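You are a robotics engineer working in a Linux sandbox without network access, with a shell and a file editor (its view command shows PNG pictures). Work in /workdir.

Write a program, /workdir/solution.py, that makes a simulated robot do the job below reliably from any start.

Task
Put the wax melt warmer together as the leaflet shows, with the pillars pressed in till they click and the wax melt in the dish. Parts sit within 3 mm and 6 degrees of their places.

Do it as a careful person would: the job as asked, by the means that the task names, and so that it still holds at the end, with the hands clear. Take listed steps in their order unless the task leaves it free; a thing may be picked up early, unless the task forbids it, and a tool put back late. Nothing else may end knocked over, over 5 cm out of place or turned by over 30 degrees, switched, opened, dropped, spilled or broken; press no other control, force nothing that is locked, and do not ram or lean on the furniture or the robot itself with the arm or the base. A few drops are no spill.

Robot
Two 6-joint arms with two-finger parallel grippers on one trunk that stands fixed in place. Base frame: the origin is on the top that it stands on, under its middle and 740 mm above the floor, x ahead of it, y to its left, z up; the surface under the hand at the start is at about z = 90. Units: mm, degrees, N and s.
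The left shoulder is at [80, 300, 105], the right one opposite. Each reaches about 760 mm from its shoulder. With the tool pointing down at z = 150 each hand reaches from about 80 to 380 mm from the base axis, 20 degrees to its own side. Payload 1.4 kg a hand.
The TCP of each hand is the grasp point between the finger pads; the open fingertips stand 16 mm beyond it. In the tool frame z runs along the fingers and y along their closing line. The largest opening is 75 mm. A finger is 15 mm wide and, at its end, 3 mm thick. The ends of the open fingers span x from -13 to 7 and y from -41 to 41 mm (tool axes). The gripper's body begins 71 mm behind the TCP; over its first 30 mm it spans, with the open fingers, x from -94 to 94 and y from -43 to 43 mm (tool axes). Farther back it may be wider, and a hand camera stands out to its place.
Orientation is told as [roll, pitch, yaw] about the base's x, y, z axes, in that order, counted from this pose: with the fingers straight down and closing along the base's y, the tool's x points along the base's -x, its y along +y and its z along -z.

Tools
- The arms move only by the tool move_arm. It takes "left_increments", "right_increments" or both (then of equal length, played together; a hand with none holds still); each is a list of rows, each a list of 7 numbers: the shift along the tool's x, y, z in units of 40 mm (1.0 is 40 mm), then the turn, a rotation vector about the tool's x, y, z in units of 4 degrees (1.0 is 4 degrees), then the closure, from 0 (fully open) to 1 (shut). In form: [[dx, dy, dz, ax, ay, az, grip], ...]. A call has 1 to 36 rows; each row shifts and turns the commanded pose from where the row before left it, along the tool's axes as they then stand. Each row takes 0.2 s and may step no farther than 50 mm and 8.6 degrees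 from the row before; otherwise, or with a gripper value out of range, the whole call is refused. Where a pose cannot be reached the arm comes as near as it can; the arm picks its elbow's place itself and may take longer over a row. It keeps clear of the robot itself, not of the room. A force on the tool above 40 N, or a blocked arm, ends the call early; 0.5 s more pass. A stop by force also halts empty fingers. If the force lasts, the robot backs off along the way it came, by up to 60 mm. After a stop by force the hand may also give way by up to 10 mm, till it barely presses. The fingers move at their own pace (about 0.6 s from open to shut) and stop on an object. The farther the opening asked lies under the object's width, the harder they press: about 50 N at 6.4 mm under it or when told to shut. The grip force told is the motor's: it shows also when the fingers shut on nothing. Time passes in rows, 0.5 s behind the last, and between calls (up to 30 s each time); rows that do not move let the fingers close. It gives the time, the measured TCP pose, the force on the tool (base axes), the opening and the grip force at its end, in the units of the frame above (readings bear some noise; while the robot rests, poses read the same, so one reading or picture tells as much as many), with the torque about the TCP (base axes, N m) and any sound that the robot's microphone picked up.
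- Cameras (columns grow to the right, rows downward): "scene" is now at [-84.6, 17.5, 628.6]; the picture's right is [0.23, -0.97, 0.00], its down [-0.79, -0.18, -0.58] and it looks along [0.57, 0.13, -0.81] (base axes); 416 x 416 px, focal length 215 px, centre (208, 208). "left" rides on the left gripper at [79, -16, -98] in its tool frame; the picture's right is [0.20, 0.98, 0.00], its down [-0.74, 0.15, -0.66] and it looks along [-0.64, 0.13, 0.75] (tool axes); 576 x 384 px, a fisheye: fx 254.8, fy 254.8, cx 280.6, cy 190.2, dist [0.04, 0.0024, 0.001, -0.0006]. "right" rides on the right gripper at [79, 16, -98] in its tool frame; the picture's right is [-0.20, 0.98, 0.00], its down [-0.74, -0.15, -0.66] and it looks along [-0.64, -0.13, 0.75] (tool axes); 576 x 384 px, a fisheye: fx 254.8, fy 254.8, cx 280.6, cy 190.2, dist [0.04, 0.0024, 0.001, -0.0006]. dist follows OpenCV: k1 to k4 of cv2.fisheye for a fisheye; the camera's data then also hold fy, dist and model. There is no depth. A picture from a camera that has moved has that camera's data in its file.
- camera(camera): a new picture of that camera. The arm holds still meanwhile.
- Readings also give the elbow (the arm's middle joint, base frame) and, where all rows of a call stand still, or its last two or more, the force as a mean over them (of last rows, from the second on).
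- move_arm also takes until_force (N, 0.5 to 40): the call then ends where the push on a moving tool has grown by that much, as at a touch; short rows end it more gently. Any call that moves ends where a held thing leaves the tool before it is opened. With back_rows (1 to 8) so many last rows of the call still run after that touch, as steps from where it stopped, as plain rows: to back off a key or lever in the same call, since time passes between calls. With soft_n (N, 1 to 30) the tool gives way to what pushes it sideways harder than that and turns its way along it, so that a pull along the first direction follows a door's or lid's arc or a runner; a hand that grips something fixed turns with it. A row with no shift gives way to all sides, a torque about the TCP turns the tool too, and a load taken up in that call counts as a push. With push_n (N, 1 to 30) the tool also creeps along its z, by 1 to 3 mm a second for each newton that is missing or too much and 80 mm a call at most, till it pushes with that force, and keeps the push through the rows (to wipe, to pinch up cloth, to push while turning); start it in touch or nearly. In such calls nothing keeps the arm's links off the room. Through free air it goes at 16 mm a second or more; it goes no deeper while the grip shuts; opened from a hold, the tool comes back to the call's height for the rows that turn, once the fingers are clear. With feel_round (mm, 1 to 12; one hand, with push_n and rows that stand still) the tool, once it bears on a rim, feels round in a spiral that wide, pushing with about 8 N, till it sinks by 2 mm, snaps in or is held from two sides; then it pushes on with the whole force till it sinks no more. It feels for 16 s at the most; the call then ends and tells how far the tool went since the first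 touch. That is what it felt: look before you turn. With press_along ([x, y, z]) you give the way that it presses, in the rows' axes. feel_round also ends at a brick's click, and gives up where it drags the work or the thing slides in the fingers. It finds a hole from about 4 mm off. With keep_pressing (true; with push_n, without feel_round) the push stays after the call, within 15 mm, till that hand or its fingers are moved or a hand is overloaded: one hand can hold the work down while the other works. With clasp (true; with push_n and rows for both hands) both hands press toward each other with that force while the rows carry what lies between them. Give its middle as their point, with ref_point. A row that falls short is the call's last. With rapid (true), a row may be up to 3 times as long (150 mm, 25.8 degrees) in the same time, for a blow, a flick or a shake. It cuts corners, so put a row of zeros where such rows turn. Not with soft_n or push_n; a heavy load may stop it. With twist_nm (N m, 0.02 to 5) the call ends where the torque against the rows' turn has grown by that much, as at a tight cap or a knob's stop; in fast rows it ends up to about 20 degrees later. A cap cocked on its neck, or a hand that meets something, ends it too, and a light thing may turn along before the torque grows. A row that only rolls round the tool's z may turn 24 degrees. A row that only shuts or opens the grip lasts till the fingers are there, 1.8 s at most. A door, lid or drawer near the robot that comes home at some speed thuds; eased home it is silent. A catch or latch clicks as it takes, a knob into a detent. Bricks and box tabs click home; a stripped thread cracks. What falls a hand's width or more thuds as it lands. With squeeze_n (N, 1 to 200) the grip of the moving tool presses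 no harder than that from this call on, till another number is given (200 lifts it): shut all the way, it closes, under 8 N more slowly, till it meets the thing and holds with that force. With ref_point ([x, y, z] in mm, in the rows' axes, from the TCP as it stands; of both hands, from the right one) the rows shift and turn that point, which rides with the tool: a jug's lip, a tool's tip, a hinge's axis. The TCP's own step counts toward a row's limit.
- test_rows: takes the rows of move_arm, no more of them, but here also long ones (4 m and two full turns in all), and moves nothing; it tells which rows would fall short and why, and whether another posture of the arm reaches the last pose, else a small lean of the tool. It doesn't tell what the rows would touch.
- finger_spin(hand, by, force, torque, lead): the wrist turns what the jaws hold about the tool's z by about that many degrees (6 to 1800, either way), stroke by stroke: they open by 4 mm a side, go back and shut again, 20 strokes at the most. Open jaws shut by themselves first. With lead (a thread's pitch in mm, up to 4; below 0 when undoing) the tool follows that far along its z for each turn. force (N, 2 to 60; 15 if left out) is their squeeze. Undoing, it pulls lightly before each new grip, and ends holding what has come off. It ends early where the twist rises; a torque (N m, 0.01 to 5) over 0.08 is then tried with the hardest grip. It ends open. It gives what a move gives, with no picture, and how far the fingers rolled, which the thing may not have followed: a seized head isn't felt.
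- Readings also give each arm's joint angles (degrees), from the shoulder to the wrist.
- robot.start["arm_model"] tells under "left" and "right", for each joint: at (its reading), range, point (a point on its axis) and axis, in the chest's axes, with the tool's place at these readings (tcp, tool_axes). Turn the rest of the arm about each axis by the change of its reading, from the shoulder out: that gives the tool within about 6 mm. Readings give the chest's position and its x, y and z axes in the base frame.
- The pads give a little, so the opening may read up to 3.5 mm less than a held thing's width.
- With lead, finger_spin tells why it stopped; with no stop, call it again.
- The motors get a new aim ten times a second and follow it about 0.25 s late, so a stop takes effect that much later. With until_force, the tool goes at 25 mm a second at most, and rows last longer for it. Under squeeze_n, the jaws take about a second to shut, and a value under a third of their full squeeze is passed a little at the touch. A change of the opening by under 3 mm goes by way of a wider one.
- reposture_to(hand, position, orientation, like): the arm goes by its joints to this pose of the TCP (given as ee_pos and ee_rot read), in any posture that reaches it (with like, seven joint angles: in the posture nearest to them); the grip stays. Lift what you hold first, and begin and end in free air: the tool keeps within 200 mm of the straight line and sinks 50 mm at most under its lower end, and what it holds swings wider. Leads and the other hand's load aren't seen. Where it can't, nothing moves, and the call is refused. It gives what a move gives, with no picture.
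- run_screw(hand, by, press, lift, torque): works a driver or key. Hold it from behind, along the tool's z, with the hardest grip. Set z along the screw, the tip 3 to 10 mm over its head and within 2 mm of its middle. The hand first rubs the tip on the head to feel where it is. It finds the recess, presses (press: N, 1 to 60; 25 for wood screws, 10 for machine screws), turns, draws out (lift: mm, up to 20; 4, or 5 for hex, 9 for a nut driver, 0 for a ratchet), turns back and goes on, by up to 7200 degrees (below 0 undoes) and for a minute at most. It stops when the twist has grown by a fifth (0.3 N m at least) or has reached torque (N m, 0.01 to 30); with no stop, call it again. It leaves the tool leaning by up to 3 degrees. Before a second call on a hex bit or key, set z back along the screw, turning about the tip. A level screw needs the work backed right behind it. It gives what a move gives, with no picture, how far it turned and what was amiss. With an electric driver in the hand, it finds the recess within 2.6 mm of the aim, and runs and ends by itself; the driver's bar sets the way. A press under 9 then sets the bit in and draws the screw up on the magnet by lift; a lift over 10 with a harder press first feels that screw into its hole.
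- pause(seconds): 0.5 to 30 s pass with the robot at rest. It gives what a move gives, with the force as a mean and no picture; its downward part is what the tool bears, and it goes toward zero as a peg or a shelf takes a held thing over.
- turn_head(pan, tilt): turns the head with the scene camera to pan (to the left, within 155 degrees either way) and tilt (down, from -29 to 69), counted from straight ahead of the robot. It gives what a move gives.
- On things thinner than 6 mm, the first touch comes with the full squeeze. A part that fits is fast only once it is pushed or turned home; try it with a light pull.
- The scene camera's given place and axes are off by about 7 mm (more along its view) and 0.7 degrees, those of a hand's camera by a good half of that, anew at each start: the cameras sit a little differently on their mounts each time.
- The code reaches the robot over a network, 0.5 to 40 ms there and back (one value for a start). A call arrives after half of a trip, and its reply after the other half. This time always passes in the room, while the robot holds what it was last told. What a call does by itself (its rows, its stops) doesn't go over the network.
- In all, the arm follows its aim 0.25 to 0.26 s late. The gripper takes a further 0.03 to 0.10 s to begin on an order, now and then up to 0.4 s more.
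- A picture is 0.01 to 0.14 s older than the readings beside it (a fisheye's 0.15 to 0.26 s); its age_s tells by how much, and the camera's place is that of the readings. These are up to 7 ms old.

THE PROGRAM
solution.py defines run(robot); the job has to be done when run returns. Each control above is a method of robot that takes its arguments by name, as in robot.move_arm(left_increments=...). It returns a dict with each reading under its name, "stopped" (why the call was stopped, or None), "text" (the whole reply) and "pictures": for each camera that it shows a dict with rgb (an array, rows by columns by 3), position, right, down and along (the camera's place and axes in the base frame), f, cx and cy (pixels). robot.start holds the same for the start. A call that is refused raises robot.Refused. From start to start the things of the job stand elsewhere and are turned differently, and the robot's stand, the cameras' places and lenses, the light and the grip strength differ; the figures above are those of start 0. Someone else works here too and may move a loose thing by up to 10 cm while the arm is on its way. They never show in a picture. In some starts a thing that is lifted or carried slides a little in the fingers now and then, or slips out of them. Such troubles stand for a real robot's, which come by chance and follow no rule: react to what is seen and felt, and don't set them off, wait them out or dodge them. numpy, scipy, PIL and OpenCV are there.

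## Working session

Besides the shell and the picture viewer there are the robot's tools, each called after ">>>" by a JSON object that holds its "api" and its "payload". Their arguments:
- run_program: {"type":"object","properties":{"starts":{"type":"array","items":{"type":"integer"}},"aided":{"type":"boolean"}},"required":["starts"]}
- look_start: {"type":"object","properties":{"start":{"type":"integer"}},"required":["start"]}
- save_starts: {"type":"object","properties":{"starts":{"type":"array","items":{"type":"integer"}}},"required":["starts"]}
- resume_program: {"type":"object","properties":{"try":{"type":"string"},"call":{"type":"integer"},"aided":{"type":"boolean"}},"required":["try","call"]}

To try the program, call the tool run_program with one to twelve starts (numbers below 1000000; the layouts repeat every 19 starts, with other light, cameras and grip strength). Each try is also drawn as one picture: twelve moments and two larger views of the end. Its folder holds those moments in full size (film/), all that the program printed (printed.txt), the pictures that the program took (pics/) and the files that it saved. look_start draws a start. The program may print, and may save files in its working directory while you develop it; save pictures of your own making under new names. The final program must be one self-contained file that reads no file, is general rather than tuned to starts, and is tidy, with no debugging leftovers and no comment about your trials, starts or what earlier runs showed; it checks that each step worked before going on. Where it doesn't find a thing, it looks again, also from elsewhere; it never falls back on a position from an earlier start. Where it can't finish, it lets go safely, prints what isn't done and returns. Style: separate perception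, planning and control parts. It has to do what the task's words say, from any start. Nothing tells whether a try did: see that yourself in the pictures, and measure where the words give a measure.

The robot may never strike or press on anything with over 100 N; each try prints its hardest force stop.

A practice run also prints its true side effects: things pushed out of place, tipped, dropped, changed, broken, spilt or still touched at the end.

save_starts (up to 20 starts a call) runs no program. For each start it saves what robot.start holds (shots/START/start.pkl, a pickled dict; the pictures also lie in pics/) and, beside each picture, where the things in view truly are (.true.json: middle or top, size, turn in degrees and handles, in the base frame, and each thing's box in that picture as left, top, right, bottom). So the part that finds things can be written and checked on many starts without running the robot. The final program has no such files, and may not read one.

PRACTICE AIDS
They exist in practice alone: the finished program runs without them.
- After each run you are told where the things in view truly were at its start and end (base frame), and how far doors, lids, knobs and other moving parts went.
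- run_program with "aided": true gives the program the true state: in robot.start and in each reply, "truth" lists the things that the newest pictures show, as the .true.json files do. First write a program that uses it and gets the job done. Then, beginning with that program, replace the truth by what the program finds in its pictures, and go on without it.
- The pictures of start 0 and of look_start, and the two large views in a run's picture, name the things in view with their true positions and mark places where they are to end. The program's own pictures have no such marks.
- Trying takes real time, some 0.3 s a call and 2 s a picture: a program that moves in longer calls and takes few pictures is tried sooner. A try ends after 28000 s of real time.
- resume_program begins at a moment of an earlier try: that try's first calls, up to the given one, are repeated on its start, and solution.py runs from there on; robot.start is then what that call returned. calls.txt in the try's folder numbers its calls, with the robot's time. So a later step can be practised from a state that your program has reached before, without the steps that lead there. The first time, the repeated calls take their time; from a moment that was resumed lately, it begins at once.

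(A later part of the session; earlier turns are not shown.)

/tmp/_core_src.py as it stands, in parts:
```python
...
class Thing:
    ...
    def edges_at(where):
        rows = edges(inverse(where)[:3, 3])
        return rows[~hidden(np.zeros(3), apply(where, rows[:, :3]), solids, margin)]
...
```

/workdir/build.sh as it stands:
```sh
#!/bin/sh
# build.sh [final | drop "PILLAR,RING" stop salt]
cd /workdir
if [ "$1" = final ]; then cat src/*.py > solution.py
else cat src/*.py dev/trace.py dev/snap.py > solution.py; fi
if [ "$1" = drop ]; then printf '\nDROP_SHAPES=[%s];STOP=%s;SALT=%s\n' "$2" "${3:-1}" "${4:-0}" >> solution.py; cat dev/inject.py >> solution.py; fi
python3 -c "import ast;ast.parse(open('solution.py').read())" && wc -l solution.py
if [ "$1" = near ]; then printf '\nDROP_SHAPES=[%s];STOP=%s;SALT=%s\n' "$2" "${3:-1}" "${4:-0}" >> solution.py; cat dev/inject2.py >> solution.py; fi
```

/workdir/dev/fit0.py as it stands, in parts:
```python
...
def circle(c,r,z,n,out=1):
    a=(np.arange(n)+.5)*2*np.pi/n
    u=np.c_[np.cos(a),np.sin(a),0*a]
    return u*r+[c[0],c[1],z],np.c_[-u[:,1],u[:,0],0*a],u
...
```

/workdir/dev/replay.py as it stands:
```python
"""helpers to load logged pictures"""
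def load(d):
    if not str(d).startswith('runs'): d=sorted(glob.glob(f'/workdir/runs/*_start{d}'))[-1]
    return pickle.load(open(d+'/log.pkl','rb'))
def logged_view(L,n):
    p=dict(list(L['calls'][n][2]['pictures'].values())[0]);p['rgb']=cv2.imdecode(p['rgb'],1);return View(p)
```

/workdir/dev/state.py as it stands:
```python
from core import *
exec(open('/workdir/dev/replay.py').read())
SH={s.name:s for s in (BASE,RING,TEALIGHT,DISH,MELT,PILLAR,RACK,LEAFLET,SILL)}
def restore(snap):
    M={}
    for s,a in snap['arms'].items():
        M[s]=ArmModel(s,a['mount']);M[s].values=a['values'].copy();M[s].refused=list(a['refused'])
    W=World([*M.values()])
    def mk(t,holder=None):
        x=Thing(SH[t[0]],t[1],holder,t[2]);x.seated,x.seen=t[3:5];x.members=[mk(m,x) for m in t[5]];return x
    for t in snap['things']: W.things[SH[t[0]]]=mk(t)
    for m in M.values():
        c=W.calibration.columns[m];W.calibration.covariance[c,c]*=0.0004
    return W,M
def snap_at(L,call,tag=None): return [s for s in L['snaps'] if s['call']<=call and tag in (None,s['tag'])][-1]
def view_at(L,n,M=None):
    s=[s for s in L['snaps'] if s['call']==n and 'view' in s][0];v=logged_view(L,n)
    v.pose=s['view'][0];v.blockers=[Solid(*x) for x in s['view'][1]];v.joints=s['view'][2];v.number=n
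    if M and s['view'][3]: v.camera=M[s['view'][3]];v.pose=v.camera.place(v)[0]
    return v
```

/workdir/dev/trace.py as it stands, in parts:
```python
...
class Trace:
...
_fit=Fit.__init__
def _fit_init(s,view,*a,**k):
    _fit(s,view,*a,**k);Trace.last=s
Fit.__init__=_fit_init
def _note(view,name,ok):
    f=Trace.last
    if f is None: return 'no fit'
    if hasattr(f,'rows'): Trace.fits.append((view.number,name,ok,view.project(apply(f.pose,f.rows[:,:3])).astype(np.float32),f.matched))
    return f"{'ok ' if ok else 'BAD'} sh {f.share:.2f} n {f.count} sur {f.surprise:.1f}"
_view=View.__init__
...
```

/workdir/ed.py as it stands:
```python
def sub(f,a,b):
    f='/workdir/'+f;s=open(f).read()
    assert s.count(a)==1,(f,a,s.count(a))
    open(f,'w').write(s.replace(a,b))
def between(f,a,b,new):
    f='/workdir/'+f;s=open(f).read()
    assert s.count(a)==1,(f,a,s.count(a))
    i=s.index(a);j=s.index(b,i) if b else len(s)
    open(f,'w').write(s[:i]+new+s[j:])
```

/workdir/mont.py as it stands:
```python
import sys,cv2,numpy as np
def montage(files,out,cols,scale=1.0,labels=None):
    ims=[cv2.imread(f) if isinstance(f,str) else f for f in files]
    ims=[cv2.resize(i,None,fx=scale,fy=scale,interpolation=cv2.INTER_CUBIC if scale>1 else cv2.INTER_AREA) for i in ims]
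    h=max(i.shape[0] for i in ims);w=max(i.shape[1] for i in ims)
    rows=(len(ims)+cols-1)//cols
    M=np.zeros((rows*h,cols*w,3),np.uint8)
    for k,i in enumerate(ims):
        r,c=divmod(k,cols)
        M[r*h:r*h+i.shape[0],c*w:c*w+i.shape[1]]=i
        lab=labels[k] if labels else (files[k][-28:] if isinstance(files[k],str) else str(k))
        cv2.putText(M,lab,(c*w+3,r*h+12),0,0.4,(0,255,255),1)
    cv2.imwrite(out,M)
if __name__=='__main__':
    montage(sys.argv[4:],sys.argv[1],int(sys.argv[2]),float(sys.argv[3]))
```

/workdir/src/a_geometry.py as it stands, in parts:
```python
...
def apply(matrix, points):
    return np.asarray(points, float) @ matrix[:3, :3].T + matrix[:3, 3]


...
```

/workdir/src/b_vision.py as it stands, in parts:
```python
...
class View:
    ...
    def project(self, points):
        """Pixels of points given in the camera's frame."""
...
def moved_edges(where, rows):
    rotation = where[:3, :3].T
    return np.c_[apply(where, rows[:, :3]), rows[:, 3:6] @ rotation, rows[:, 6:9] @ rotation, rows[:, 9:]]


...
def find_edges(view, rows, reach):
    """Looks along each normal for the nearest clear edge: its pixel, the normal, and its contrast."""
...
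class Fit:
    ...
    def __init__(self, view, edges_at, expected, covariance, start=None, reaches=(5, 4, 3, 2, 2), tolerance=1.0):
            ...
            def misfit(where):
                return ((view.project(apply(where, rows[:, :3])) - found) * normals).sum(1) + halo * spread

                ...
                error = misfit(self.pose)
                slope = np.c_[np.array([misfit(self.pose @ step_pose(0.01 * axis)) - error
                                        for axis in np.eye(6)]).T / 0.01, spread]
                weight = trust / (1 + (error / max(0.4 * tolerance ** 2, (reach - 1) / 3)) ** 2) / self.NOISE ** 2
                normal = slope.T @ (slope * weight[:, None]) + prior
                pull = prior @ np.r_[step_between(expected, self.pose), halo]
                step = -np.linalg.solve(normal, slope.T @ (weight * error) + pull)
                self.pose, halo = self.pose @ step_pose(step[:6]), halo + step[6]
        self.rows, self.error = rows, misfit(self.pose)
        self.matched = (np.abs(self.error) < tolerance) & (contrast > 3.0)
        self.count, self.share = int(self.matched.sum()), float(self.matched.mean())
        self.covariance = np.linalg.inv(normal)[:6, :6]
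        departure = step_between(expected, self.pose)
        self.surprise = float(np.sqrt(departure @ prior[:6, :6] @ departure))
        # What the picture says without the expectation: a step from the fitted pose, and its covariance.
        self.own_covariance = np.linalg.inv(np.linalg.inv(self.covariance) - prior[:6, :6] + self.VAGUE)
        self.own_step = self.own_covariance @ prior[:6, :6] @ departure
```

```bash
cd /workdir && cat > /tmp/e.py <<'EOF'
exec(open('/workdir/ed.py').read())
sub('src/b_vision.py','''        self.rows, self.error = rows, misfit(self.pose)
        self.matched = (np.abs(self.error) < tolerance) & (contrast > 3.0)
        self.count, self.share = int(self.matched.sum()), float(self.matched.mean())
''','''        matched = (np.abs(misfit(self.pose)) < tolerance) & (contrast > 3.0)
        self.count, self.share = int(matched.sum()), float(matched.mean())
''')
sub('dev/trace.py','''def _fit_init(s,view,*a,**k):
    _fit(s,view,*a,**k);Trace.last=s
''','''def _fit_init(s,view,edges_at,*a,**k):
    _fit(s,view,edges_at,*a,**k);Trace.last=s;s.edges_at=edges_at
''')
sub('dev/trace.py','''    if hasattr(f,'rows'): Trace.fits.append((view.number,name,ok,view.project(apply(f.pose,f.rows[:,:3])).astype(np.float32),f.matched))
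''','''    rows=f.edges_at(f.pose) if f.count else []
    if len(rows):
        px=view.project(apply(f.pose,rows[:,:3]));found,_,con=find_edges(view,moved_edges(f.pose,rows),2)
        Trace.fits.append((view.number,name,ok,px.astype(np.float32),(np.linalg.norm(found-px,axis=1)<1.1)&(con>3)))
''')
EOF
python3 /tmp/e.py && grep -n "\.error\|\.matched\|\.rows" src/*.py dev/*.py; ./build.sh
```

```text
dev/cases.py:11:    px=v.project(apply(f.pose,f.rows[:,:3])) if hasattr(f,'rows') else np.array([[288.,150]])
dev/cases.py:15:        for q,m in zip(px,f.matched): cv2.circle(im,tuple((((q-(x0,y0))+.5)*k-.5).round().astype(int)),1,(0,255,0) if m else (0,0,255),-1)
dev/core.py:15:        px=view.project(apply(f.pose,f.rows[:,:3]));allp.append(px)
dev/core.py:16:        for p,m in zip(px,f.matched): cv2.circle(im,tuple(((p+.5)*k-.5).round().astype(int)),1,(0,255,0) if m else (0,0,255),-1)
2685 solution.py
```

>>> {"api": "run_program", "payload": {"starts": [298,299,300,301,302,303,304,305,306,307,308,309]}}

```text
start 298: the program ran to its end; ended at 1621 s after 623 calls; force stops 0; side effects: none; picture: runs/031_start298/film.png
truly, at the start (base frame, mm): slate base middle [271.0, 321.0, 11.0], turned -147.0 degrees; tealight middle [284.0, 81.0, 8.0], turned -176.0 degrees; dish ring middle [116.0, 86.0, 5.0], turned -145.0 degrees; melt dish middle [338.0, 6.0, 16.0], turned -63.0 degrees; wax melt middle [402.0, 372.0, 10.0], turned 66.0 degrees; brass pillar middle [475.0, 346.0, 60.0], turned -119.0 degrees; brass pillar middle [454.0, 306.0, 60.0], turned -119.0 degrees; brass pillar middle [432.0, 267.0, 60.0], turned -119.0 degrees; pillar rack middle [454.0, 306.0, 11.0], turned -119.0 degrees; warmer leaflet middle [640.0, 258.0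, 133.0], turned -134.0 degrees
truly, at the end (base frame, mm): slate base middle [271.0, 321.0, 11.0], turned -147.0 degrees; tealight middle [284.0, 81.0, 8.0], turned -176.0 degrees; dish ring middle [116.0, 86.0, 5.0], turned -145.0 degrees; melt dish middle [338.0, 6.0, 16.0], turned -63.0 degrees; wax melt middle [402.0, 372.0, 10.0], turned 66.0 degrees; brass pillar middle [475.0, 346.0, 60.0], turned -119.0 degrees; brass pillar middle [454.0, 306.0, 60.0], turned -119.0 degrees; brass pillar middle [432.0, 267.0, 60.0], turned -119.0 degrees; pillar rack middle [454.0, 306.0, 11.0], turned -119.0 degrees
truly, parts that move: second window handle turns from 0 (shut) to 90 (open) degrees: 0 at the start, 0 to 0 on the way, 0 at the end
Trouble: the tealight is not where it was.
Trouble: the tealight is not where it was.
Trouble: the tealight is not where it was.
Trouble: the tealight is not where it was.
Trouble: the tealight is not where it was.
Trouble: the tealight is not where it was.
Trouble: the tealight is not where it was.
Trouble: the tealight is not where it was.
Trouble: the tealight is not where it was.
Trouble: the tealight is not where it was.
Trouble: the tealight is not where it was.
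Trouble: the tealight is not where it was.
Trouble: the tealight is not where it was.
Not put in place: tealight, brass pillar, brass pillar, brass pillar, dish ring, melt dish, wax melt.

start 299: the program ran to its end; ended at 357 s after 292 calls; force stops 0; side effects: none; picture: runs/031_start299/film.png
truly, at the start (base frame, mm): slate base middle [504.0, 475.0, 11.0], turned 48.0 degrees; tealight middle [341.0, 378.0, 8.0], turned -16.0 degrees; dish ring middle [295.0, 99.0, 5.0], turned -58.0 degrees; melt dish middle [420.0, -15.0, 16.0], turned 6.0 degrees; wax melt middle [354.0, 240.0, 10.0], turned -155.0 degrees; brass pillar middle [464.0, 359.0, 60.0], turned -142.0 degrees; brass pillar middle [429.0, 331.0, 60.0], turned -142.0 degrees; brass pillar middle [394.0, 303.0, 60.0], turned -142.0 degrees; pillar rack middle [429.0, 331.0, 11.0], turned -142.0 degrees; warmer leaflet middle [628.0, 229.0, 133.0], turned -137.0 degrees; second window handle middle [555.0, -193.0, 487.0], turned to 0.0 degrees (shut 0.0, open 90.0)
truly, at the end (base frame, mm): slate base middle [504.0, 475.0, 11.0], turned 48.0 degrees; tealight middle [504.0, 475.0, 25.0], turned -39.0 degrees; dish ring middle [505.0, 475.0, 105.0], turned 48.0 degrees; melt dish middle [505.0, 476.0, 114.0], turned 70.0 degrees; wax melt middle [504.0, 476.0, 123.0], turned -121.0 degrees; brass pillar middle [495.0, 433.0, 60.0], turned -133.0 degrees; brass pillar middle [473.0, 504.0, 60.0], turned -135.0 degrees; brass pillar middle [545.0, 488.0, 60.0], turned -121.0 degrees; pillar rack middle [429.0, 331.0, 11.0], turned -142.0 degrees; second window handle middle [555.0, -193.0, 487.0], turned to 0.0 degrees (shut 0.0, open 90.0)
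truly, parts that move: second window handle turns from 0 (shut) to 90 (open) degrees: 0 at the start, 0 to 0 on the way, 0 at the end
The warmer is put together.

start 300: the program ran to its end; ended at 551 s after 371 calls; force stops 0; side effects: none; picture: runs/031_start300/film.png
truly, at the start (base frame, mm): slate base middle [261.0, -1.0, 11.0], turned 164.0 degrees; tealight middle [369.0, 437.0, 8.0], turned 49.0 degrees; dish ring middle [346.0, 165.0, 5.0], turned -23.0 degrees; melt dish middle [138.0, 196.0, 16.0], turned 81.0 degrees; wax melt middle [453.0, 345.0, 10.0], turned -24.0 degrees; brass pillar middle [521.0, 309.0, 60.0], turned -114.0 degrees; brass pillar middle [503.0, 268.0, 60.0], turned -114.0 degrees; brass pillar middle [484.0, 227.0, 60.0], turned -114.0 degrees; pillar rack middle [503.0, 268.0, 11.0], turned -114.0 degrees; warmer leaflet middle [632.0, 118.0, 133.0], turned -135.0 degrees
truly, at the end (base frame, mm): slate base middle [261.0, -1.0, 11.0], turned 164.0 degrees; dish ring middle [261.0, 0.0, 105.0], turned -76.0 degrees; melt dish middle [262.0, 0.0, 114.0], turned -20.0 degrees; wax melt middle [262.0, 0.0, 123.0], turned -85.0 degrees; brass pillar middle [231.0, 31.0, 60.0], turned -174.0 degrees; brass pillar middle [249.0, -42.0, 60.0], turned -167.0 degrees; pillar rack middle [503.0, 268.0, 11.0], turned -114.0 degrees; warmer leaflet middle [632.0, 118.0, 133.0], turned -135.0 degrees
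truly, parts that move: second window handle turns from 0 (shut) to 90 (open) degrees: 0 at the start, 0 to 0 on the way, 0 at the end
Trouble: the right arm does not get there.
Trouble: the wax melt slipped out of the fingers.
The warmer is put together.

start 301: the program ran to its end; ended at 309 s after 249 calls; force stops 0; side effects: none; picture: runs/031_start301/film.png
truly, at the start (base frame, mm): slate base middle [325.0, 163.0, 11.0], turned 159.0 degrees; tealight middle [600.0, 328.0, 8.0], turned 161.0 degrees; dish ring middle [156.0, 2.0, 5.0], turned 52.0 degrees; melt dish middle [311.0, -28.0, 16.0], turned -137.0 degrees; wax melt middle [443.0, 294.0, 10.0], turned 89.0 degrees; brass pillar middle [562.0, 224.0, 60.0], turned -131.0 degrees; brass pillar middle [532.0, 190.0, 60.0], turned -131.0 degrees; brass pillar middle [503.0, 156.0, 60.0], turned -131.0 degrees; pillar rack middle [532.0, 190.0, 11.0], turned -131.0 degrees; warmer leaflet middle [718.0, 129.0, 133.0], turned -134.0 degrees; second window handle middle [555.0, -263.0, 487.0], turned to 0.0 degrees (shut 0.0, open 90.0)
truly, at the end (base frame, mm): slate base middle [325.0, 164.0, 11.0], turned 159.0 degrees; tealight middle [325.0, 164.0, 25.0], turned 130.0 degrees; dish ring middle [325.0, 164.0, 105.0], turned 38.0 degrees; melt dish middle [325.0, 164.0, 114.0], turned -111.0 degrees; wax melt middle [325.0, 164.0, 123.0], turned 61.0 degrees; brass pillar middle [298.0, 197.0, 60.0], turned -146.0 degrees; brass pillar middle [309.0, 124.0, 60.0], turned -154.0 degrees
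truly, parts that move: second window handle turns from 0 (shut) to 90 (open) degrees: 0 at the start, 0 to 0 on the way, 0 at the end
The warmer is put together.

start 302: the program ran to its end; ended at 482 s after 332 calls; force stops 0; side effects: none; picture: runs/031_start302/film.png
truly, at the start (base frame, mm): slate base middle [169.0, -97.0, 11.0], turned -110.0 degrees; tealight middle [175.0, 115.0, 8.0], turned -33.0 degrees; dish ring middle [421.0, -81.0, 5.0], turned 125.0 degrees; melt dish middle [342.0, -269.0, 16.0], turned 119.0 degrees; wax melt middle [264.0, 174.0, 10.0], turned 145.0 degrees; brass pillar middle [372.0, 224.0, 60.0], turned -87.0 degrees; brass pillar middle [375.0, 179.0, 60.0], turned -87.0 degrees; brass pillar middle [377.0, 134.0, 60.0], turned -87.0 degrees; warmer leaflet middle [551.0, 236.0, 133.0], turned -92.0 degrees; pillar rack middle [375.0, 179.0, 11.0], turned -87.0 degrees
truly, at the end (base frame, mm): slate base middle [169.0, -97.0, 11.0], turned -109.0 degrees; tealight middle [170.0, -96.0, 25.0], turned -50.0 degrees; dish ring middle [170.0, -97.0, 105.0], turned 130.0 degrees; melt dish middle [170.0, -96.0, 114.0], turned 172.0 degrees; wax melt middle [169.0, -98.0, 123.0], turned 139.0 degrees; brass pillar middle [210.0, -111.0, 60.0], turned -160.0 degrees; brass pillar middle [137.0, -125.0, 60.0], turned -162.0 degrees; brass pillar middle [162.0, -55.0, 60.0], turned -134.0 degrees
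Trouble: the tealight is not where it was.
The warmer is put together.

start 303: the program ran to its end; ended at 774 s after 477 calls; force stops 0; side effects: none; picture: runs/031_start303/film.png
truly, at the start (base frame, mm): slate base middle [380.0, 177.0, 11.0], turned -125.0 degrees; tealight middle [216.0, 420.0, 8.0], turned 179.0 degrees; dish ring middle [183.0, 182.0, 5.0], turned -133.0 degrees; melt dish middle [234.0, 13.0, 16.0], turned 28.0 degrees; wax melt middle [257.0, 349.0, 10.0], turned -45.0 degrees; brass pillar middle [501.0, 344.0, 60.0], turned -144.0 degrees; brass pillar middle [465.0, 317.0, 60.0], turned -144.0 degrees; second window handle middle [555.0, -193.0, 487.0], turned to 0.0 degrees (shut 0.0, open 90.0); pillar rack middle [501.0, 344.0, 11.0], turned -144.0 degrees
truly, at the end (base frame, mm): slate base middle [380.0, 177.0, 11.0], turned -125.0 degrees; tealight middle [381.0, 177.0, 25.0], turned 90.0 degrees; dish ring middle [380.0, 178.0, 105.0], turned -125.0 degrees; melt dish middle [381.0, 178.0, 114.0], turned 66.0 degrees; wax melt middle [381.0, 178.0, 123.0], turned -110.0 degrees; brass pillar middle [341.0, 159.0, 60.0], turned 103.0 degrees; brass pillar middle [384.0, 220.0, 60.0], turned -179.0 degrees; brass pillar middle [416.0, 153.0, 60.0], turned 175.0 degrees; pillar rack middle [501.0, 343.0, 11.0], turned -144.0 degrees; second window handle middle [555.0, -193.0, 487.0], turned to 0.0 degrees (shut 0.0, open 90.0)
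truly, parts that move: second window handle turns from 0 (shut) to 90 (open) degrees: 0 at the start, 0 to 0 on the way, 0 at the end
Trouble: the brass pillar slipped out of the fingers.
Trouble: the brass pillar is out of the left hand's reach.
Trouble: the brass pillar or its place is out of reach.
The warmer is put together.

start 304: the program ran to its end; ended at 360 s after 257 calls; force stops 0; side effects: none; picture: runs/031_start304/film.png
truly, at the start (base frame, mm): slate base middle [151.0, 174.0, 11.0], turned -15.0 degrees; tealight middle [440.0, 365.0, 8.0], turned 94.0 degrees; dish ring middle [289.0, 40.0, 5.0], turned -89.0 degrees; melt dish middle [500.0, -48.0, 16.0], turned 100.0 degrees; wax melt middle [337.0, 184.0, 10.0], turned 149.0 degrees; brass pillar middle [501.0, 282.0, 60.0], turned -105.0 degrees; brass pillar middle [489.0, 238.0, 60.0], turned -105.0 degrees; brass pillar middle [478.0, 195.0, 60.0], turned -105.0 degrees; pillar rack middle [489.0, 238.0, 11.0], turned -105.0 degrees; warmer leaflet middle [672.0, 183.0, 133.0], turned -135.0 degrees; second window handle middle [555.0, -263.0, 487.0], turned to 0.0 degrees (shut 0.0, open 90.0)
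truly, at the end (base frame, mm): slate base middle [151.0, 174.0, 11.0], turned -15.0 degrees; dish ring middle [152.0, 174.0, 105.0], turned -135.0 degrees; melt dish middle [153.0, 174.0, 114.0], turned 136.0 degrees; wax melt middle [152.0, 175.0, 123.0], turned 145.0 degrees; brass pillar middle [163.0, 215.0, 60.0], turned -100.0 degrees; brass pillar middle [110.0, 163.0, 60.0], turned -126.0 degrees; second window handle middle [555.0, -263.0, 487.0], turned to 0.0 degrees (shut 0.0, open 90.0)
truly, parts that move: second window handle turns from 0 (shut) to 90 (open) degrees: 0 at the start, 0 to 0 on the way, 0 at the end
The warmer is put together.

start 305: the program ran to its end; ended at 362 s after 288 calls; force stops 0; side effects: none; picture: runs/031_start305/film.png
truly, at the start (base frame, mm): slate base middle [207.0, 450.0, 11.0], turned -92.0 degrees; tealight middle [312.0, 339.0, 8.0], turned -91.0 degrees; dish ring middle [257.0, 147.0, 5.0], turned 153.0 degrees; melt dish middle [158.0, -30.0, 16.0], turned 49.0 degrees; wax melt middle [476.0, 384.0, 10.0], turned 151.0 degrees; brass pillar middle [423.0, 332.0, 60.0], turned -134.0 degrees; brass pillar middle [392.0, 300.0, 60.0], turned -134.0 degrees; brass pillar middle [361.0, 267.0, 60.0], turned -134.0 degrees; pillar rack middle [392.0, 300.0, 11.0], turned -134.0 degrees; warmer leaflet middle [635.0, 183.0, 133.0], turned -149.0 degrees
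truly, at the end (base frame, mm): slate base middle [207.0, 450.0, 11.0], turned -92.0 degrees; dish ring middle [207.0, 450.0, 105.0], turned -92.0 degrees; melt dish middle [207.0, 450.0, 114.0], turned 164.0 degrees; wax melt middle [206.0, 450.0, 123.0], turned -176.0 degrees; brass pillar middle [184.0, 413.0, 60.0], turned -85.0 degrees; brass pillar middle [187.0, 488.0, 60.0], turned -110.0 degrees; pillar rack middle [392.0, 300.0, 11.0], turned -134.0 degrees; warmer leaflet middle [635.0, 183.0, 133.0], turned -149.0 degrees
truly, parts that move: second window handle turns from 0 (shut) to 90 (open) degrees: 0 at the start, 0 to 0 on the way, 0 at the end
The warmer is put together.

start 306: the program ran to its end; ended at 305 s after 246 calls; force stops 0; side effects: none; picture: runs/031_start306/film.png
truly, at the start (base frame, mm): slate base middle [311.0, 166.0, 11.0], turned -61.0 degrees; tealight middle [337.0, 357.0, 8.0], turned -148.0 degrees; dish ring middle [177.0, 44.0, 5.0], turned 76.0 degrees; melt dish middle [412.0, -20.0, 16.0], turned -37.0 degrees; wax melt middle [252.0, 405.0, 10.0], turned -4.0 degrees; brass pillar middle [480.0, 308.0, 60.0], turned -130.0 degrees; brass pillar middle [451.0, 273.0, 60.0], turned -130.0 degrees; brass pillar middle [423.0, 239.0, 60.0], turned -130.0 degrees; pillar rack middle [451.0, 273.0, 11.0], turned -130.0 degrees
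truly, at the end (base frame, mm): slate base middle [311.0, 166.0, 11.0], turned -61.0 degrees; tealight middle [310.0, 166.0, 25.0], turned 171.0 degrees; dish ring middle [311.0, 166.0, 105.0], turned 59.0 degrees; melt dish middle [311.0, 166.0, 114.0], turned -8.0 degrees; wax melt middle [311.0, 167.0, 123.0], turned -63.0 degrees; brass pillar middle [274.0, 188.0, 60.0], turned -159.0 degrees; brass pillar middle [310.0, 123.0, 60.0], turned -161.0 degrees; brass pillar middle [348.0, 187.0, 60.0], turned -142.0 degrees; second window handle middle [555.0, -263.0, 487.0], turned to 0.0 degrees (shut 0.0, open 90.0)
truly, parts that move: second window handle turns from 0 (shut) to 90 (open) degrees: 0 at the start, 0 to 0 on the way, 0 at the end
The warmer is put together.

start 307: the program ran to its end; ended at 376 s after 293 calls; force stops 0; side effects: none; picture: runs/031_start307/film.png
truly, at the start (base frame, mm): slate base middle [348.0, 259.0, 11.0], turned -125.0 degrees; tealight middle [630.0, 414.0, 8.0], turned -39.0 degrees; dish ring middle [198.0, 110.0, 5.0], turned -105.0 degrees; melt dish middle [318.0, -79.0, 16.0], turned 165.0 degrees; wax melt middle [427.0, -35.0, 10.0], turned -83.0 degrees; brass pillar middle [500.0, 400.0, 60.0], turned -131.0 degrees; brass pillar middle [471.0, 366.0, 60.0], turned -131.0 degrees; brass pillar middle [442.0, 331.0, 60.0], turned -131.0 degrees; pillar rack middle [471.0, 366.0, 11.0], turned -131.0 degrees; second window handle middle [590.0, -228.0, 487.0], turned to 0.0 degrees (shut 0.0, open 90.0)
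truly, at the end (base frame, mm): slate base middle [348.0, 258.0, 11.0], turned -125.0 degrees; tealight middle [348.0, 259.0, 25.0], turned -74.0 degrees; dish ring middle [348.0, 259.0, 105.0], turned -125.0 degrees; melt dish middle [348.0, 259.0, 114.0], turned -147.0 degrees; wax melt middle [348.0, 259.0, 123.0], turned -48.0 degrees; brass pillar middle [309.0, 240.0, 60.0], turned -158.0 degrees; brass pillar middle [352.0, 301.0, 60.0], turned -154.0 degrees; pillar rack middle [471.0, 366.0, 11.0], turned -130.0 degrees
truly, parts that move: second window handle turns from 0 (shut) to 90 (open) degrees: 0 at the start, 0 to 0 on the way, 0 at the end
The warmer is put together.

start 308: the program ran to its end; ended at 297 s after 237 calls; force stops 0; side effects: none; picture: runs/031_start308/film.png
truly, at the start (base frame, mm): slate base middle [239.0, 226.0, 11.0], turned -123.0 degrees; tealight middle [246.0, 367.0, 8.0], turned -132.0 degrees; dish ring middle [150.0, 38.0, 5.0], turned 54.0 degrees; melt dish middle [395.0, 47.0, 16.0], turned 35.0 degrees; wax melt middle [467.0, 151.0, 10.0], turned -97.0 degrees; brass pillar middle [471.0, 282.0, 60.0], turned -159.0 degrees; brass pillar middle [429.0, 266.0, 60.0], turned -159.0 degrees; brass pillar middle [387.0, 250.0, 60.0], turned -159.0 degrees; pillar rack middle [429.0, 266.0, 11.0], turned -159.0 degrees; warmer leaflet middle [701.0, 136.0, 133.0], turned -136.0 degrees
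truly, at the end (base frame, mm): slate base middle [238.0, 226.0, 11.0], turned -123.0 degrees; tealight middle [239.0, 226.0, 25.0], turned 179.0 degrees; dish ring middle [239.0, 226.0, 105.0], turned 118.0 degrees; melt dish middle [239.0, 226.0, 114.0], turned 47.0 degrees; wax melt middle [238.0, 226.0, 123.0], turned -100.0 degrees; brass pillar middle [200.0, 207.0, 60.0], turned -163.0 degrees; brass pillar middle [240.0, 269.0, 60.0], turned -149.0 degrees; brass pillar middle [275.0, 203.0, 60.0], turned 167.0 degrees; second window handle middle [555.0, -263.0, 487.0], turned to 0.0 degrees (shut 0.0, open 90.0); pillar rack middle [429.0, 266.0, 11.0], turned -159.0 degrees
truly, parts that move: second window handle turns from 0 (shut) to 90 (open) degrees: 0 at the start, 0 to 0 on the way, 0 at the end
The warmer is put together.

start 309: the program ran to its end; ended at 745 s after 462 calls; force stops 0; side effects: none; picture: runs/031_start309/film.png
truly, at the start (base frame, mm): slate base middle [341.0, 222.0, 11.0], turned 168.0 degrees; tealight middle [310.0, 80.0, 8.0], turned 16.0 degrees; dish ring middle [198.0, -22.0, 5.0], turned -115.0 degrees; melt dish middle [357.0, -100.0, 16.0], turned 53.0 degrees; wax melt middle [327.0, 411.0, 10.0], turned -146.0 degrees; brass pillar middle [550.0, 320.0, 60.0], turned -166.0 degrees; brass pillar middle [506.0, 309.0, 60.0], turned -166.0 degrees; brass pillar middle [463.0, 298.0, 60.0], turned -166.0 degrees; pillar rack middle [506.0, 309.0, 11.0], turned -166.0 degrees; warmer leaflet middle [660.0, 108.0, 133.0], turned -141.0 degrees; second window handle middle [590.0, -228.0, 487.0], turned to 0.0 degrees (shut 0.0, open 90.0)
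truly, at the end (base frame, mm): slate base middle [341.0, 222.0, 11.0], turned 168.0 degrees; tealight middle [341.0, 223.0, 25.0], turned 42.0 degrees; dish ring middle [341.0, 222.0, 105.0], turned -72.0 degrees; melt dish middle [341.0, 222.0, 114.0], turned 94.0 degrees; wax melt middle [342.0, 222.0, 123.0], turned 176.0 degrees; brass pillar middle [308.0, 251.0, 60.0], turned 180.0 degrees; brass pillar middle [332.0, 180.0, 60.0], turned 169.0 degrees
truly, parts that move: second window handle turns from 0 (shut) to 90 (open) degrees: 0 at the start, 0 to 0 on the way, 0 at the end
Trouble: the tealight is not where it was.
Trouble: the tealight is not where it was.
Trouble: the tealight is not where it was.
The warmer is put together.
```

```bash
cd /workdir && for s in 298 302 309; do echo "--- $s"; grep -n -E "tealight|TROUBLE|== " runs/031_start$s/dev.txt | cut -c1-200 | head -42; done
```

```text
--- 298
1:== survey
69:    search tealight [(0.66, [284.0, 80.0]), (0.3, [347.0, 335.0]), (0.3, [470.0, 125.0]), (0.3, [653.0, 419.0])]
70:    sight #15 tealight ok  sh 0.81 n 30 sur 1.0 [282.49  82.95   0.79] yaw -173.4 tilt 0.2
71:    sight #18 tealight ok  sh 1.00 n 37 sur 0.8 [282.01  82.25   0.53] yaw -173.5 tilt 0.1
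72:    sight #12 tealight ok  sh 0.89 n 33 sur 0.8 [282.54  82.78   0.51] yaw -173.4 tilt 0.1
73:    sight #9 tealight BAD sh 0.00 n 0 sur 0.0 
74:    sight #24 tealight ok  sh 0.83 n 30 sur 0.7 [282.51  82.06  -0.63] yaw -173.5 tilt 0.1
75:    sight #27 tealight ok  sh 0.68 n 25 sur 0.8 [282.36  81.48  -0.62] yaw -173.4 tilt 0.1
76:    sight #6 tealight ok  sh 1.00 n 37 sur 0.6 [282.79  80.78   0.68] yaw -173.4 tilt 0.1
77:    sight #21 tealight ok  sh 1.00 n 37 sur 0.5 [282.82  80.86   0.6 ] yaw -173.4 tilt 0.1
78:== fit_part tealight
80:== take left tealight tealight
84:    sight #31 tealight BAD sh 0.46 n 37 sur 1.5 
85:    search tealight [(0.52, [283.0, 82.0]), (0.23, [382.0, -62.0]), (0.22, [433.0, 115.0]), (0.18, [409.0, -44.0])]
86:    sight #31 tealight BAD sh 0.22 n 18 sur 0.8 
87:== lose tealight
88:!! TROUBLE the tealight is not where it was
89:== survey
152:== hunt tealight  
159:!! TROUBLE the right hand finds no place to look from
217:    HUNT tealight reach 200.0 at [283.  82.   0.]: 0.56 mid [283.   81.2   7.8] axis [0. 0. 1.]
218:== fit_part tealight
220:== take left tealight tealight
224:    sight #80 tealight BAD sh 0.33 n 27 sur 0.1 
232:    HUNT tealight reach 120.0 at [283.  81.   8.]: 0.42 mid [318.2  26.2  19.3] axis [ 0.57 -0.82  0.  ]
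233:== lose tealight
234:!! TROUBLE the tealight is not where it was
235:== survey
298:== hunt tealight  
305:!! TROUBLE the right hand finds no place to look from
364:    HUNT tealight reach 200.0 at [283.  81.   0.]: 0.73 mid [283.3  82.    7.5] axis [0. 0. 1.]
365:== fit_part tealight
367:== take left tealight tealight
371:    sight #129 tealight BAD sh 0.33 n 27 sur 0.0 
379:    HUNT tealight reach 120.0 at [283.  82.   7.]: 0.40 mid [318.8  27.9  19.2] axis [ 0.59 -0.8   0.  ]
380:== lose tealight
381:!! TROUBLE the tealight is not where it was
382:== survey
445:== hunt tealight  
452:!! TROUBLE the right hand finds no place to look from
512:    HUNT tealight reach 200.0 at [283.  82.   0.]: 0.62 mid [283.5  81.7   7.3] axis [0. 0. 1.]
513:== fit_part tealight
--- 302
1:== survey
69:    search tealight [(0.81, [179.0, 122.0]), (0.38, [458.0, 371.0]), (0.36, [479.0, -94.0]), (0.36, [452.0, -16.0])]
70:    sight #18 tealight ok  sh 1.00 n 37 sur 0.3 [177.47 120.7   -0.15] yaw -102.6 tilt 0.0
71:    sight #15 tealight ok  sh 1.00 n 37 sur 0.5 [177.85 121.19  -0.14] yaw -102.5 tilt 0.0
72:    sight #12 tealight BAD sh 0.00 n 0 sur 0.0 
73:    sight #9 tealight BAD sh 0.00 n 0 sur 0.0 
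74:    sight #24 tealight ok  sh 1.00 n 37 sur 0.5 [178.27 120.85  -0.16] yaw -102.6 tilt 0.0
75:    sight #27 tealight BAD sh 0.00 n 0 sur 0.0 
76:    sight #6 tealight ok  sh 1.00 n 37 sur 0.6 [177.38 119.9   -0.66] yaw -102.6 tilt 0.0
77:    sight #21 tealight ok  sh 1.00 n 37 sur 0.4 [177.39 120.04  -0.52] yaw -102.6 tilt 0.0
78:== fit_part tealight
81:== take left tealight tealight
85:    sight #32 tealight BAD sh 0.52 n 43 sur 2.8 
86:    search tealight [(0.59, [175.0, 124.0]), (0.27, [142.0, 19.0]), (0.23, [328.0, 10.0]), (0.23, [289.0, 133.0])]
87:    sight #32 tealight BAD sh 0.52 n 43 sur 2.8 
88:    sight #32 tealight BAD sh 0.19 n 6 sur 0.2 
89:== lose tealight
90:!! TROUBLE the tealight is not where it was
91:== survey
154:== hunt tealight  
226:    HUNT tealight reach 200.0 at [178. 121.   0.]: 0.83 mid [177.  120.2   7.2] axis [0. 0. 1.]
227:== fit_part tealight
230:== take left tealight tealight
234:    sight #85 tealight ok  sh 0.65 n 52 sur 1.7 mid [176.1 120.6   7.1] axis [ 0. -0.  1.]
238:    sight #88 tealight ok  sh 0.78 n 62 sur 1.5 mid [176.3 120.2   7.4] axis [ 0. -0.  1.]
241:    sight #91 tealight ok  sh 0.65 n 52 sur 3.0 mid [176.9 119.4   6.6] axis [ 0. -0.  1.]
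245:    held tealight  ok  sh 0.90 n 72 sur 1.5 [ 0.02  0.23 -0.67 -0.14  0.29 -0.02]
246:== put left tealight
249:    held tealight  ok  sh 0.81 n 65 sur 1.3 [ 0.06  0.27 -0.24 -0.01 -0.48 -0.06]
254:    held tealight  ok  sh 0.88 n 70 sur 1.3 [ 0.03  0.3  -0.12  0.06 -0.2  -0.09]
259:    held tealight  ok  sh 0.86 n 69 sur 1.0 [ 0.06  0.21 -0.11 -0.22 -0.15  0.01]
264:    held tealight  ok  sh 0.88 n 53 sur 1.3 [-0.    0.33 -0.04  0.02 -0.26 -0.08]
271:    member tealight ok  sh 1.00 n 37 sur 0.9 [ 0.24 -0.69  0.2   0.1  -0.   -0.  ]
272:== fit_part brass pillar
274:!! TROUBLE there is no room for the right hand
275:== take left brass pillar brass pillar
291:== put left brass pillar
324:== fit_part brass pillar
326:!! TROUBLE there is no room for the right hand
327:!! TROUBLE there is no room for the right hand
328:== take left brass pillar brass pillar
344:== put left brass pillar
--- 309
1:== survey
69:    search tealight [(0.67, [314.0, 77.0]), (0.38, [398.0, 275.0]), (0.3, [419.0, 251.0]), (0.29, [410.0, -148.0])]
70:    sight #15 tealight ok  sh 0.65 n 17 sur 0.1 [312.82  76.99  -0.05] yaw -173.3 tilt 0.0
71:    sight #18 tealight ok  sh 0.62 n 16 sur 0.3 [312.51  76.72  -0.08] yaw -173.3 tilt 0.0
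72:    sight #12 tealight ok  sh 0.92 n 34 sur 0.6 [313.47  77.22   0.13] yaw -173.2 tilt 0.1
73:    sight #9 tealight BAD sh 0.00 n 0 sur 0.0 
74:    sight #24 tealight ok  sh 1.00 n 37 sur 0.4 [313.51  76.89  -0.02] yaw -173.3 tilt 0.0
75:    sight #27 tealight ok  sh 0.92 n 34 sur 0.4 [313.41  76.62  -0.32] yaw -173.3 tilt 0.0
76:    sight #6 tealight ok  sh 1.00 n 37 sur 0.3 [313.41  76.15  -0.08] yaw -173.3 tilt 0.0
77:    sight #21 tealight ok  sh 1.00 n 37 sur 0.3 [313.36  76.12  -0.33] yaw -173.3 tilt 0.0
78:== fit_part tealight
80:== take left tealight tealight
84:    sight #31 tealight BAD sh 0.23 n 19 sur 0.4 
85:    search tealight [(0.27, [313.0, 77.0]), (0.23, [430.0, 227.0]), (0.22, [310.0, -40.0]), (0.2, [403.0, 59.0])]
86:    sight #31 tealight BAD sh 0.19 n 15 sur 0.2 
87:== lose tealight
88:!! TROUBLE the tealight is not where it was
89:== survey
152:== hunt tealight  
224:    HUNT tealight reach 200.0 at [313.  77.   0.]: 0.65 mid [313.6  76.2   7.2] axis [0. 0. 1.]
225:== fit_part tealight
227:== take left tealight tealight
232:    sight #84 tealight BAD sh 0.33 n 27 sur 0.4 
236:    HUNT tealight reach 120.0 at [314.  76.   7.]: 0.25 mid [294.9  89.1  18.6] axis [0.98 0.17 0.  ]
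237:== lose tealight
238:!! TROUBLE the tealight is not where it was
239:== survey
302:== hunt tealight  
375:    HUNT tealight reach 200.0 at [314.  76.   0.]: 0.69 mid [313.5  76.2   7.3] axis [0. 0. 1.]
376:== fit_part tealight
378:== take left tealight tealight
383:    sight #137 tealight BAD sh 0.31 n 25 sur 0.7 
388:    HUNT tealight reach 120.0 at [313.  76.   7.]: 0.27 mid [236.3  -8.9  18.6] axis [-0.77 -0.35 -0.54]
389:== lose tealight
390:!! TROUBLE the tealight is not where it was
391:== survey
454:== hunt tealight  
525:    HUNT tealight reach 200.0 at [313.  76.   0.]: 0.74 mid [313.4  76.2   7.3] axis [0. 0. 1.]
526:== fit_part tealight
528:== take left tealight tealight
533:    sight #190 tealight ok  sh 0.78 n 64 sur 0.1 mid [314.4  74.7   8. ] axis [-0.  0.  1.]
537:    sight #193 tealight ok  sh 0.77 n 62 sur 0.8 mid [314.4  74.1   8.3] axis [-0.  0.  1.]
```

```bash
cd /workdir && export OMP_NUM_THREADS=1 && cat sv.py && rm -f v/sv.png && python3 - <<'EOF'
import pickle,cv2,numpy as np
ims=[]
for s,n in ((298,31),(302,32),(309,31),(309,190)):
    L=pickle.load(open(f'runs/031_start{s}/log.pkl','rb'))
    p=list(L['calls'][n][2]['pictures'].values())[0];im=cv2.imdecode(p['rgb'],1)[...,::-1]
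    f=[x for x in L['fits'] if x[0]==n and x[1]=='tealight'][0]
    c=f[3].mean(0).astype(int);k=4;x0,y0=c[0]-55,c[1]-55
    a=cv2.resize(np.ascontiguousarray(im[y0:y0+110,x0:x0+110]),None,fx=k,fy=k,interpolation=cv2.INTER_CUBIC);b=a.copy()
    for q,m in zip(f[3],f[4]): cv2.circle(b,tuple((((q-(x0,y0))+.5)*k-.5).round().astype(int)),2,(0,255,0) if m else (0,0,255),-1)
    ims.append(np.vstack([a,b]))
cv2.imwrite('v/sv.png',np.hstack(ims))
EOF
```

```text
"""usage: sv.py run_dir n1,n2,.. [cx cy w h k] [plain]  -> v/sv.png"""
import sys,pickle,cv2,numpy as np,glob
d=sys.argv[1]
if not d.startswith('runs'): d=sorted(glob.glob(f'runs/*_start{d}'))[-1]
L=pickle.load(open(d+'/log.pkl','rb'))
ns=[int(x) for x in sys.argv[2].split(',')]
plain='plain' in sys.argv
a=[x for x in sys.argv[3:] if x!='plain']
cx,cy,w,h,k=(map(float,a[:5]) if len(a)>=5 else (288,192,576,384,1))
ims=[]
for n in ns:
    pics=L['calls'][n][2]['pictures'];p=list(pics.values())[0]
    im=cv2.imdecode(p['rgb'],1)[...,::-1].copy()
    x0,y0=int(max(cx-w/2,0)),int(max(cy-h/2,0))
    im=cv2.resize(im[y0:y0+int(h),x0:x0+int(w)],None,fx=k,fy=k,interpolation=cv2.INTER_CUBIC)
    if not plain:
        last={}
        for f in L['fits']:
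            if f[0]==n: last[f[1]]=f
        for _,name,ok,px,m in last.values():
            for q,mm in zip(px,m):
                c=tuple((((q-(x0,y0))+.5)*k-.5).round().astype(int))
                cv2.circle(im,c,1 if k>=2 else 0,((0,255,0) if ok else (255,255,0)) if mm else (0,0,255),-1)
    cv2.putText(im,str(n),(3,14),0,.5,(0,0,255),1);ims.append(im)
H=max(i.shape[0] for i in ims);W=max(i.shape[1] for i in ims)
cols=max(1,min(len(ims),1400//W));rows=-(-len(ims)//cols)
out=np.zeros((rows*H,cols*W,3),np.uint8)
for i,im in enumerate(ims): out[i//cols*H:i//cols*H+im.shape[0],i%cols*W:i%cols*W+im.shape[1]]=im
cv2.imwrite('v/sv.png',out);print(out.shape)
```

View /workdir/v/sv.png

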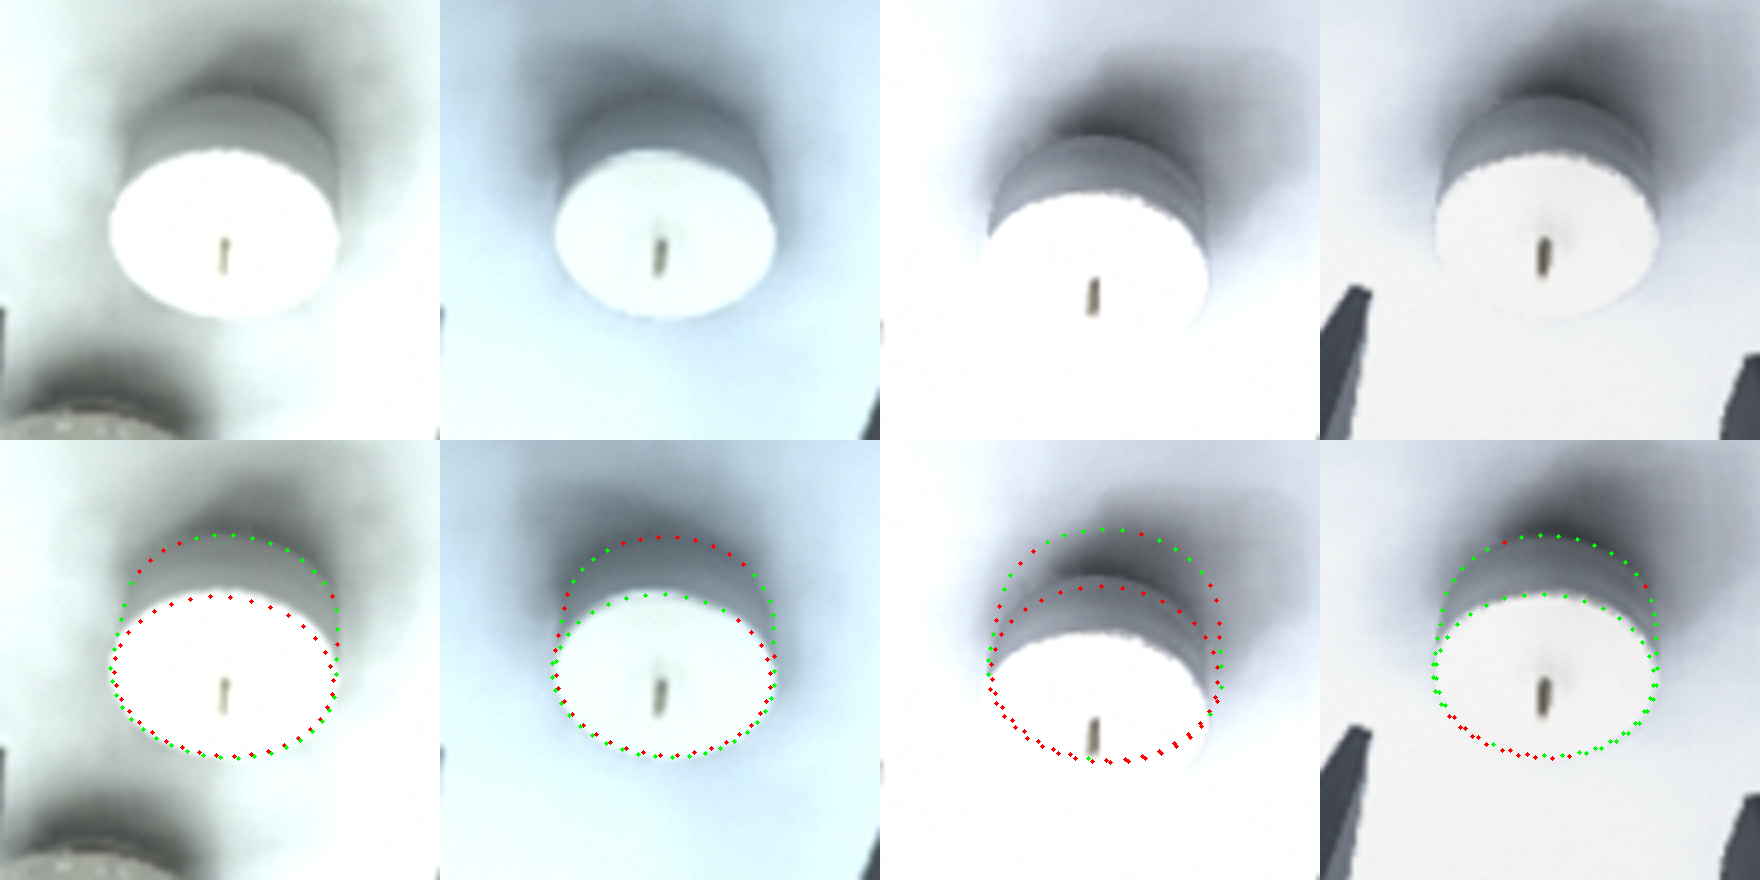

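```bash
cd /workdir && cat dev/cases.py dev/core.py; ls dev; du -sh runs; ls runs/*/log.pkl | wc -l; grep -l "cases" t*.py | head -20
```

```text
from state import *
def view_of(s,call,M):
    p=dict(list(call[2]['pictures'].values())[0]);p['rgb']=cv2.imdecode(p['rgb'],1);v=View(p)
    v.blockers=[Solid(*x) for x in s['view'][1]];v.joints=s['view'][2];v.camera=M[s['view'][3]];v.pose=v.camera.place(v)[0]
    return v
fits=[]
_f=Fit.__init__
def _fi(s,*a,**k): _f(s,*a,**k);fits.append(s)
Fit.__init__=_fi
def tile(v,f,size=130,k=2.6,label='',at=None):
    px=v.project(apply(f.pose,f.rows[:,:3])) if hasattr(f,'rows') else np.array([[288.,150]])
    c=px.mean(0) if at is None else at;x0,y0=np.clip(c-size/2,0,(576-size,384-size)).astype(int)
    im=cv2.resize(np.clip(v.image[y0:y0+size,x0:x0+size,2::-1]*0.8,0,255).astype(np.uint8),None,fx=k,fy=k,interpolation=cv2.INTER_CUBIC)
    if hasattr(f,'rows'):
        for q,m in zip(px,f.matched): cv2.circle(im,tuple((((q-(x0,y0))+.5)*k-.5).round().astype(int)),1,(0,255,0) if m else (0,0,255),-1)
    cv2.putText(im,label,(3,12),0,.42,(0,0,255),1);return im
def sheet(ims,cols=4,name='v/sv.png'):
    ims=ims+[ims[0]*0]*(-len(ims)%cols);cv2.imwrite(name,np.vstack([np.hstack(ims[i:i+cols]) for i in range(0,len(ims),cols)]))
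import glob,pickle,os,sys
import numpy as np
np.set_printoptions(precision=2,suppress=True,linewidth=200)
_src='\n'.join(open(f).read() for f in sorted(glob.glob('/workdir/src/*.py')))
open('/tmp/_core_src.py','w').write(_src)
exec(compile(_src,'/tmp/_core_src.py','exec'))
sys.path.insert(0,'/workdir')
from mont import montage
def told(r,side): return pose(r[side+'_ee_pos'],Rotation.from_euler('xyz',r[side+'_ee_rot'],degrees=True).as_matrix()@POINTING_DOWN)
def draw(view,fits,box=None,k=3):
    im=cv2.resize(np.clip(view.image[...,:3],0,255).astype(np.uint8)[...,::-1],None,fx=k,fy=k,interpolation=cv2.INTER_CUBIC)
    allp=[]
    for f in fits:
        if not hasattr(f,'rows'): continue
        px=view.project(apply(f.pose,f.rows[:,:3]));allp.append(px)
        for p,m in zip(px,f.matched): cv2.circle(im,tuple(((p+.5)*k-.5).round().astype(int)),1,(0,255,0) if m else (0,0,255),-1)
    if box:
        c=(np.vstack(allp).min(0)+np.vstack(allp).max(0))/2 if allp else np.array([288,130])
        x0,y0=np.clip(c-box/2,0,[view.image.shape[1]-box,view.image.shape[0]-box]).astype(int)
        im=im[y0*k:(y0+box)*k,x0*k:(x0+box)*k]
    return im
cases.py
core.py
data.py
e1.py
e2.py
e3.py
e4.py
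fit0.py
held.pkl
inject.py
inject2.py
kin.py
members.pkl
replay.py
snap.py
state.py
trace.py
vis.py
11G	runs
185
t31.py
t37.py
t38.py
t39.py
t40.py
t41.py
t42.py
t43.py
t45.py
t46.py
```

```bash
cd /workdir && cat dev/state.py; cat t45.py; df -h /workdir | tail -1; grep -h -E "(sight #[0-9]+|held|member) tealight" runs/02[4-7]*/dev.txt runs/031*/dev.txt | grep -c BAD
```

```text
from core import *
exec(open('/workdir/dev/replay.py').read())
SH={s.name:s for s in (BASE,RING,TEALIGHT,DISH,MELT,PILLAR,RACK,LEAFLET,SILL)}
def restore(snap):
    M={}
    for s,a in snap['arms'].items():
        M[s]=ArmModel(s,a['mount']);M[s].values=a['values'].copy();M[s].refused=list(a['refused'])
    W=World([*M.values()])
    def mk(t,holder=None):
        x=Thing(SH[t[0]],t[1],holder,t[2]);x.seated,x.seen=t[3:5];x.members=[mk(m,x) for m in t[5]];return x
    for t in snap['things']: W.things[SH[t[0]]]=mk(t)
    for m in M.values():
        c=W.calibration.columns[m];W.calibration.covariance[c,c]*=0.0004
    return W,M
def snap_at(L,call,tag=None): return [s for s in L['snaps'] if s['call']<=call and tag in (None,s['tag'])][-1]
def view_at(L,n,M=None):
    s=[s for s in L['snaps'] if s['call']==n and 'view' in s][0];v=logged_view(L,n)
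    v.pose=s['view'][0];v.blockers=[Solid(*x) for x in s['view'][1]];v.joints=s['view'][2];v.number=n
    if M and s['view'][3]: v.camera=M[s['view'][3]];v.pose=v.camera.place(v)[0]
    return v
"""first-survey dish search with other outlines"""
import sys,re,time;sys.path.insert(0,'dev')
from state import *
def cases(pattern):
    for d in sorted(glob.glob(pattern)):
        L=load(d);s=[s for s in L['snaps'] if s['tag']=='move'][0];W,M=restore(s)
        T=[t for s in L['snaps'] for t in s['things'] if t[0]=='melt dish'][0][1];W.things.pop(DISH,None);W.things.pop(TEALIGHT,None)
        ns=[x['call'] for x in L['snaps'] if 'view' in x and x['call']<=s['call']]
        yield d,W,[view_at(L,n,M) for n in ns],T[:3,3]
old=Dish.outline
def o1(s,eye):
    blur = max(np.linalg.norm(eye) / 170.0 - 2.0, 0.0)
    return np.vstack([rim_edges(eye,25.0-blur,32,DARK,(-1,0.15)),rim_edges(eye,29.2+blur,32,-DARK,(0.1,1)),rim_edges(eye,29.4,10.6,EITHER,(0.1,1))])
def o2(s,eye):
    return np.vstack([old(s,eye),rim_edges(eye,29.4,10.6,EITHER,(0.1,1))])
def o3(s,eye):
    blur = max(np.linalg.norm(eye) / 170.0 - 2.0, 0.0)
    return np.vstack([rim_edges(eye,25.0-blur,32,DARK,(-1,0.15)),rim_edges(eye,29.2+blur,32,-DARK,(0.1,1)),rim_edges(eye,29.2+blur,32,EITHER,(-1,0.1),count=30),rim_edges(eye,29.4,10.6,EITHER,(0.1,1),count=30)])
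if __name__=='__main__':
  World.place=lambda s,v:None
  for d,W,views,p in cases('runs/02[4567]_start*'):
    if not re.search(sys.argv[1],d): continue
    out=d[5:]
    for o in (old,o1,o2,o3):
        Dish.outline=o;F=W.search(views,DISH,slack=DISH.slack)
        good=max([m for m,w in F if np.linalg.norm((w[:3,3]-p)[:2])<25],default=0);bad=max([m for m,w in F if np.linalg.norm((w[:3,3]-p)[:2])>=25],default=0)
        out+=f" | {good:.2f} {bad:.2f}"
    print(out,flush=True)
/dev/vda        252G   14G   68G  18% /
92
```

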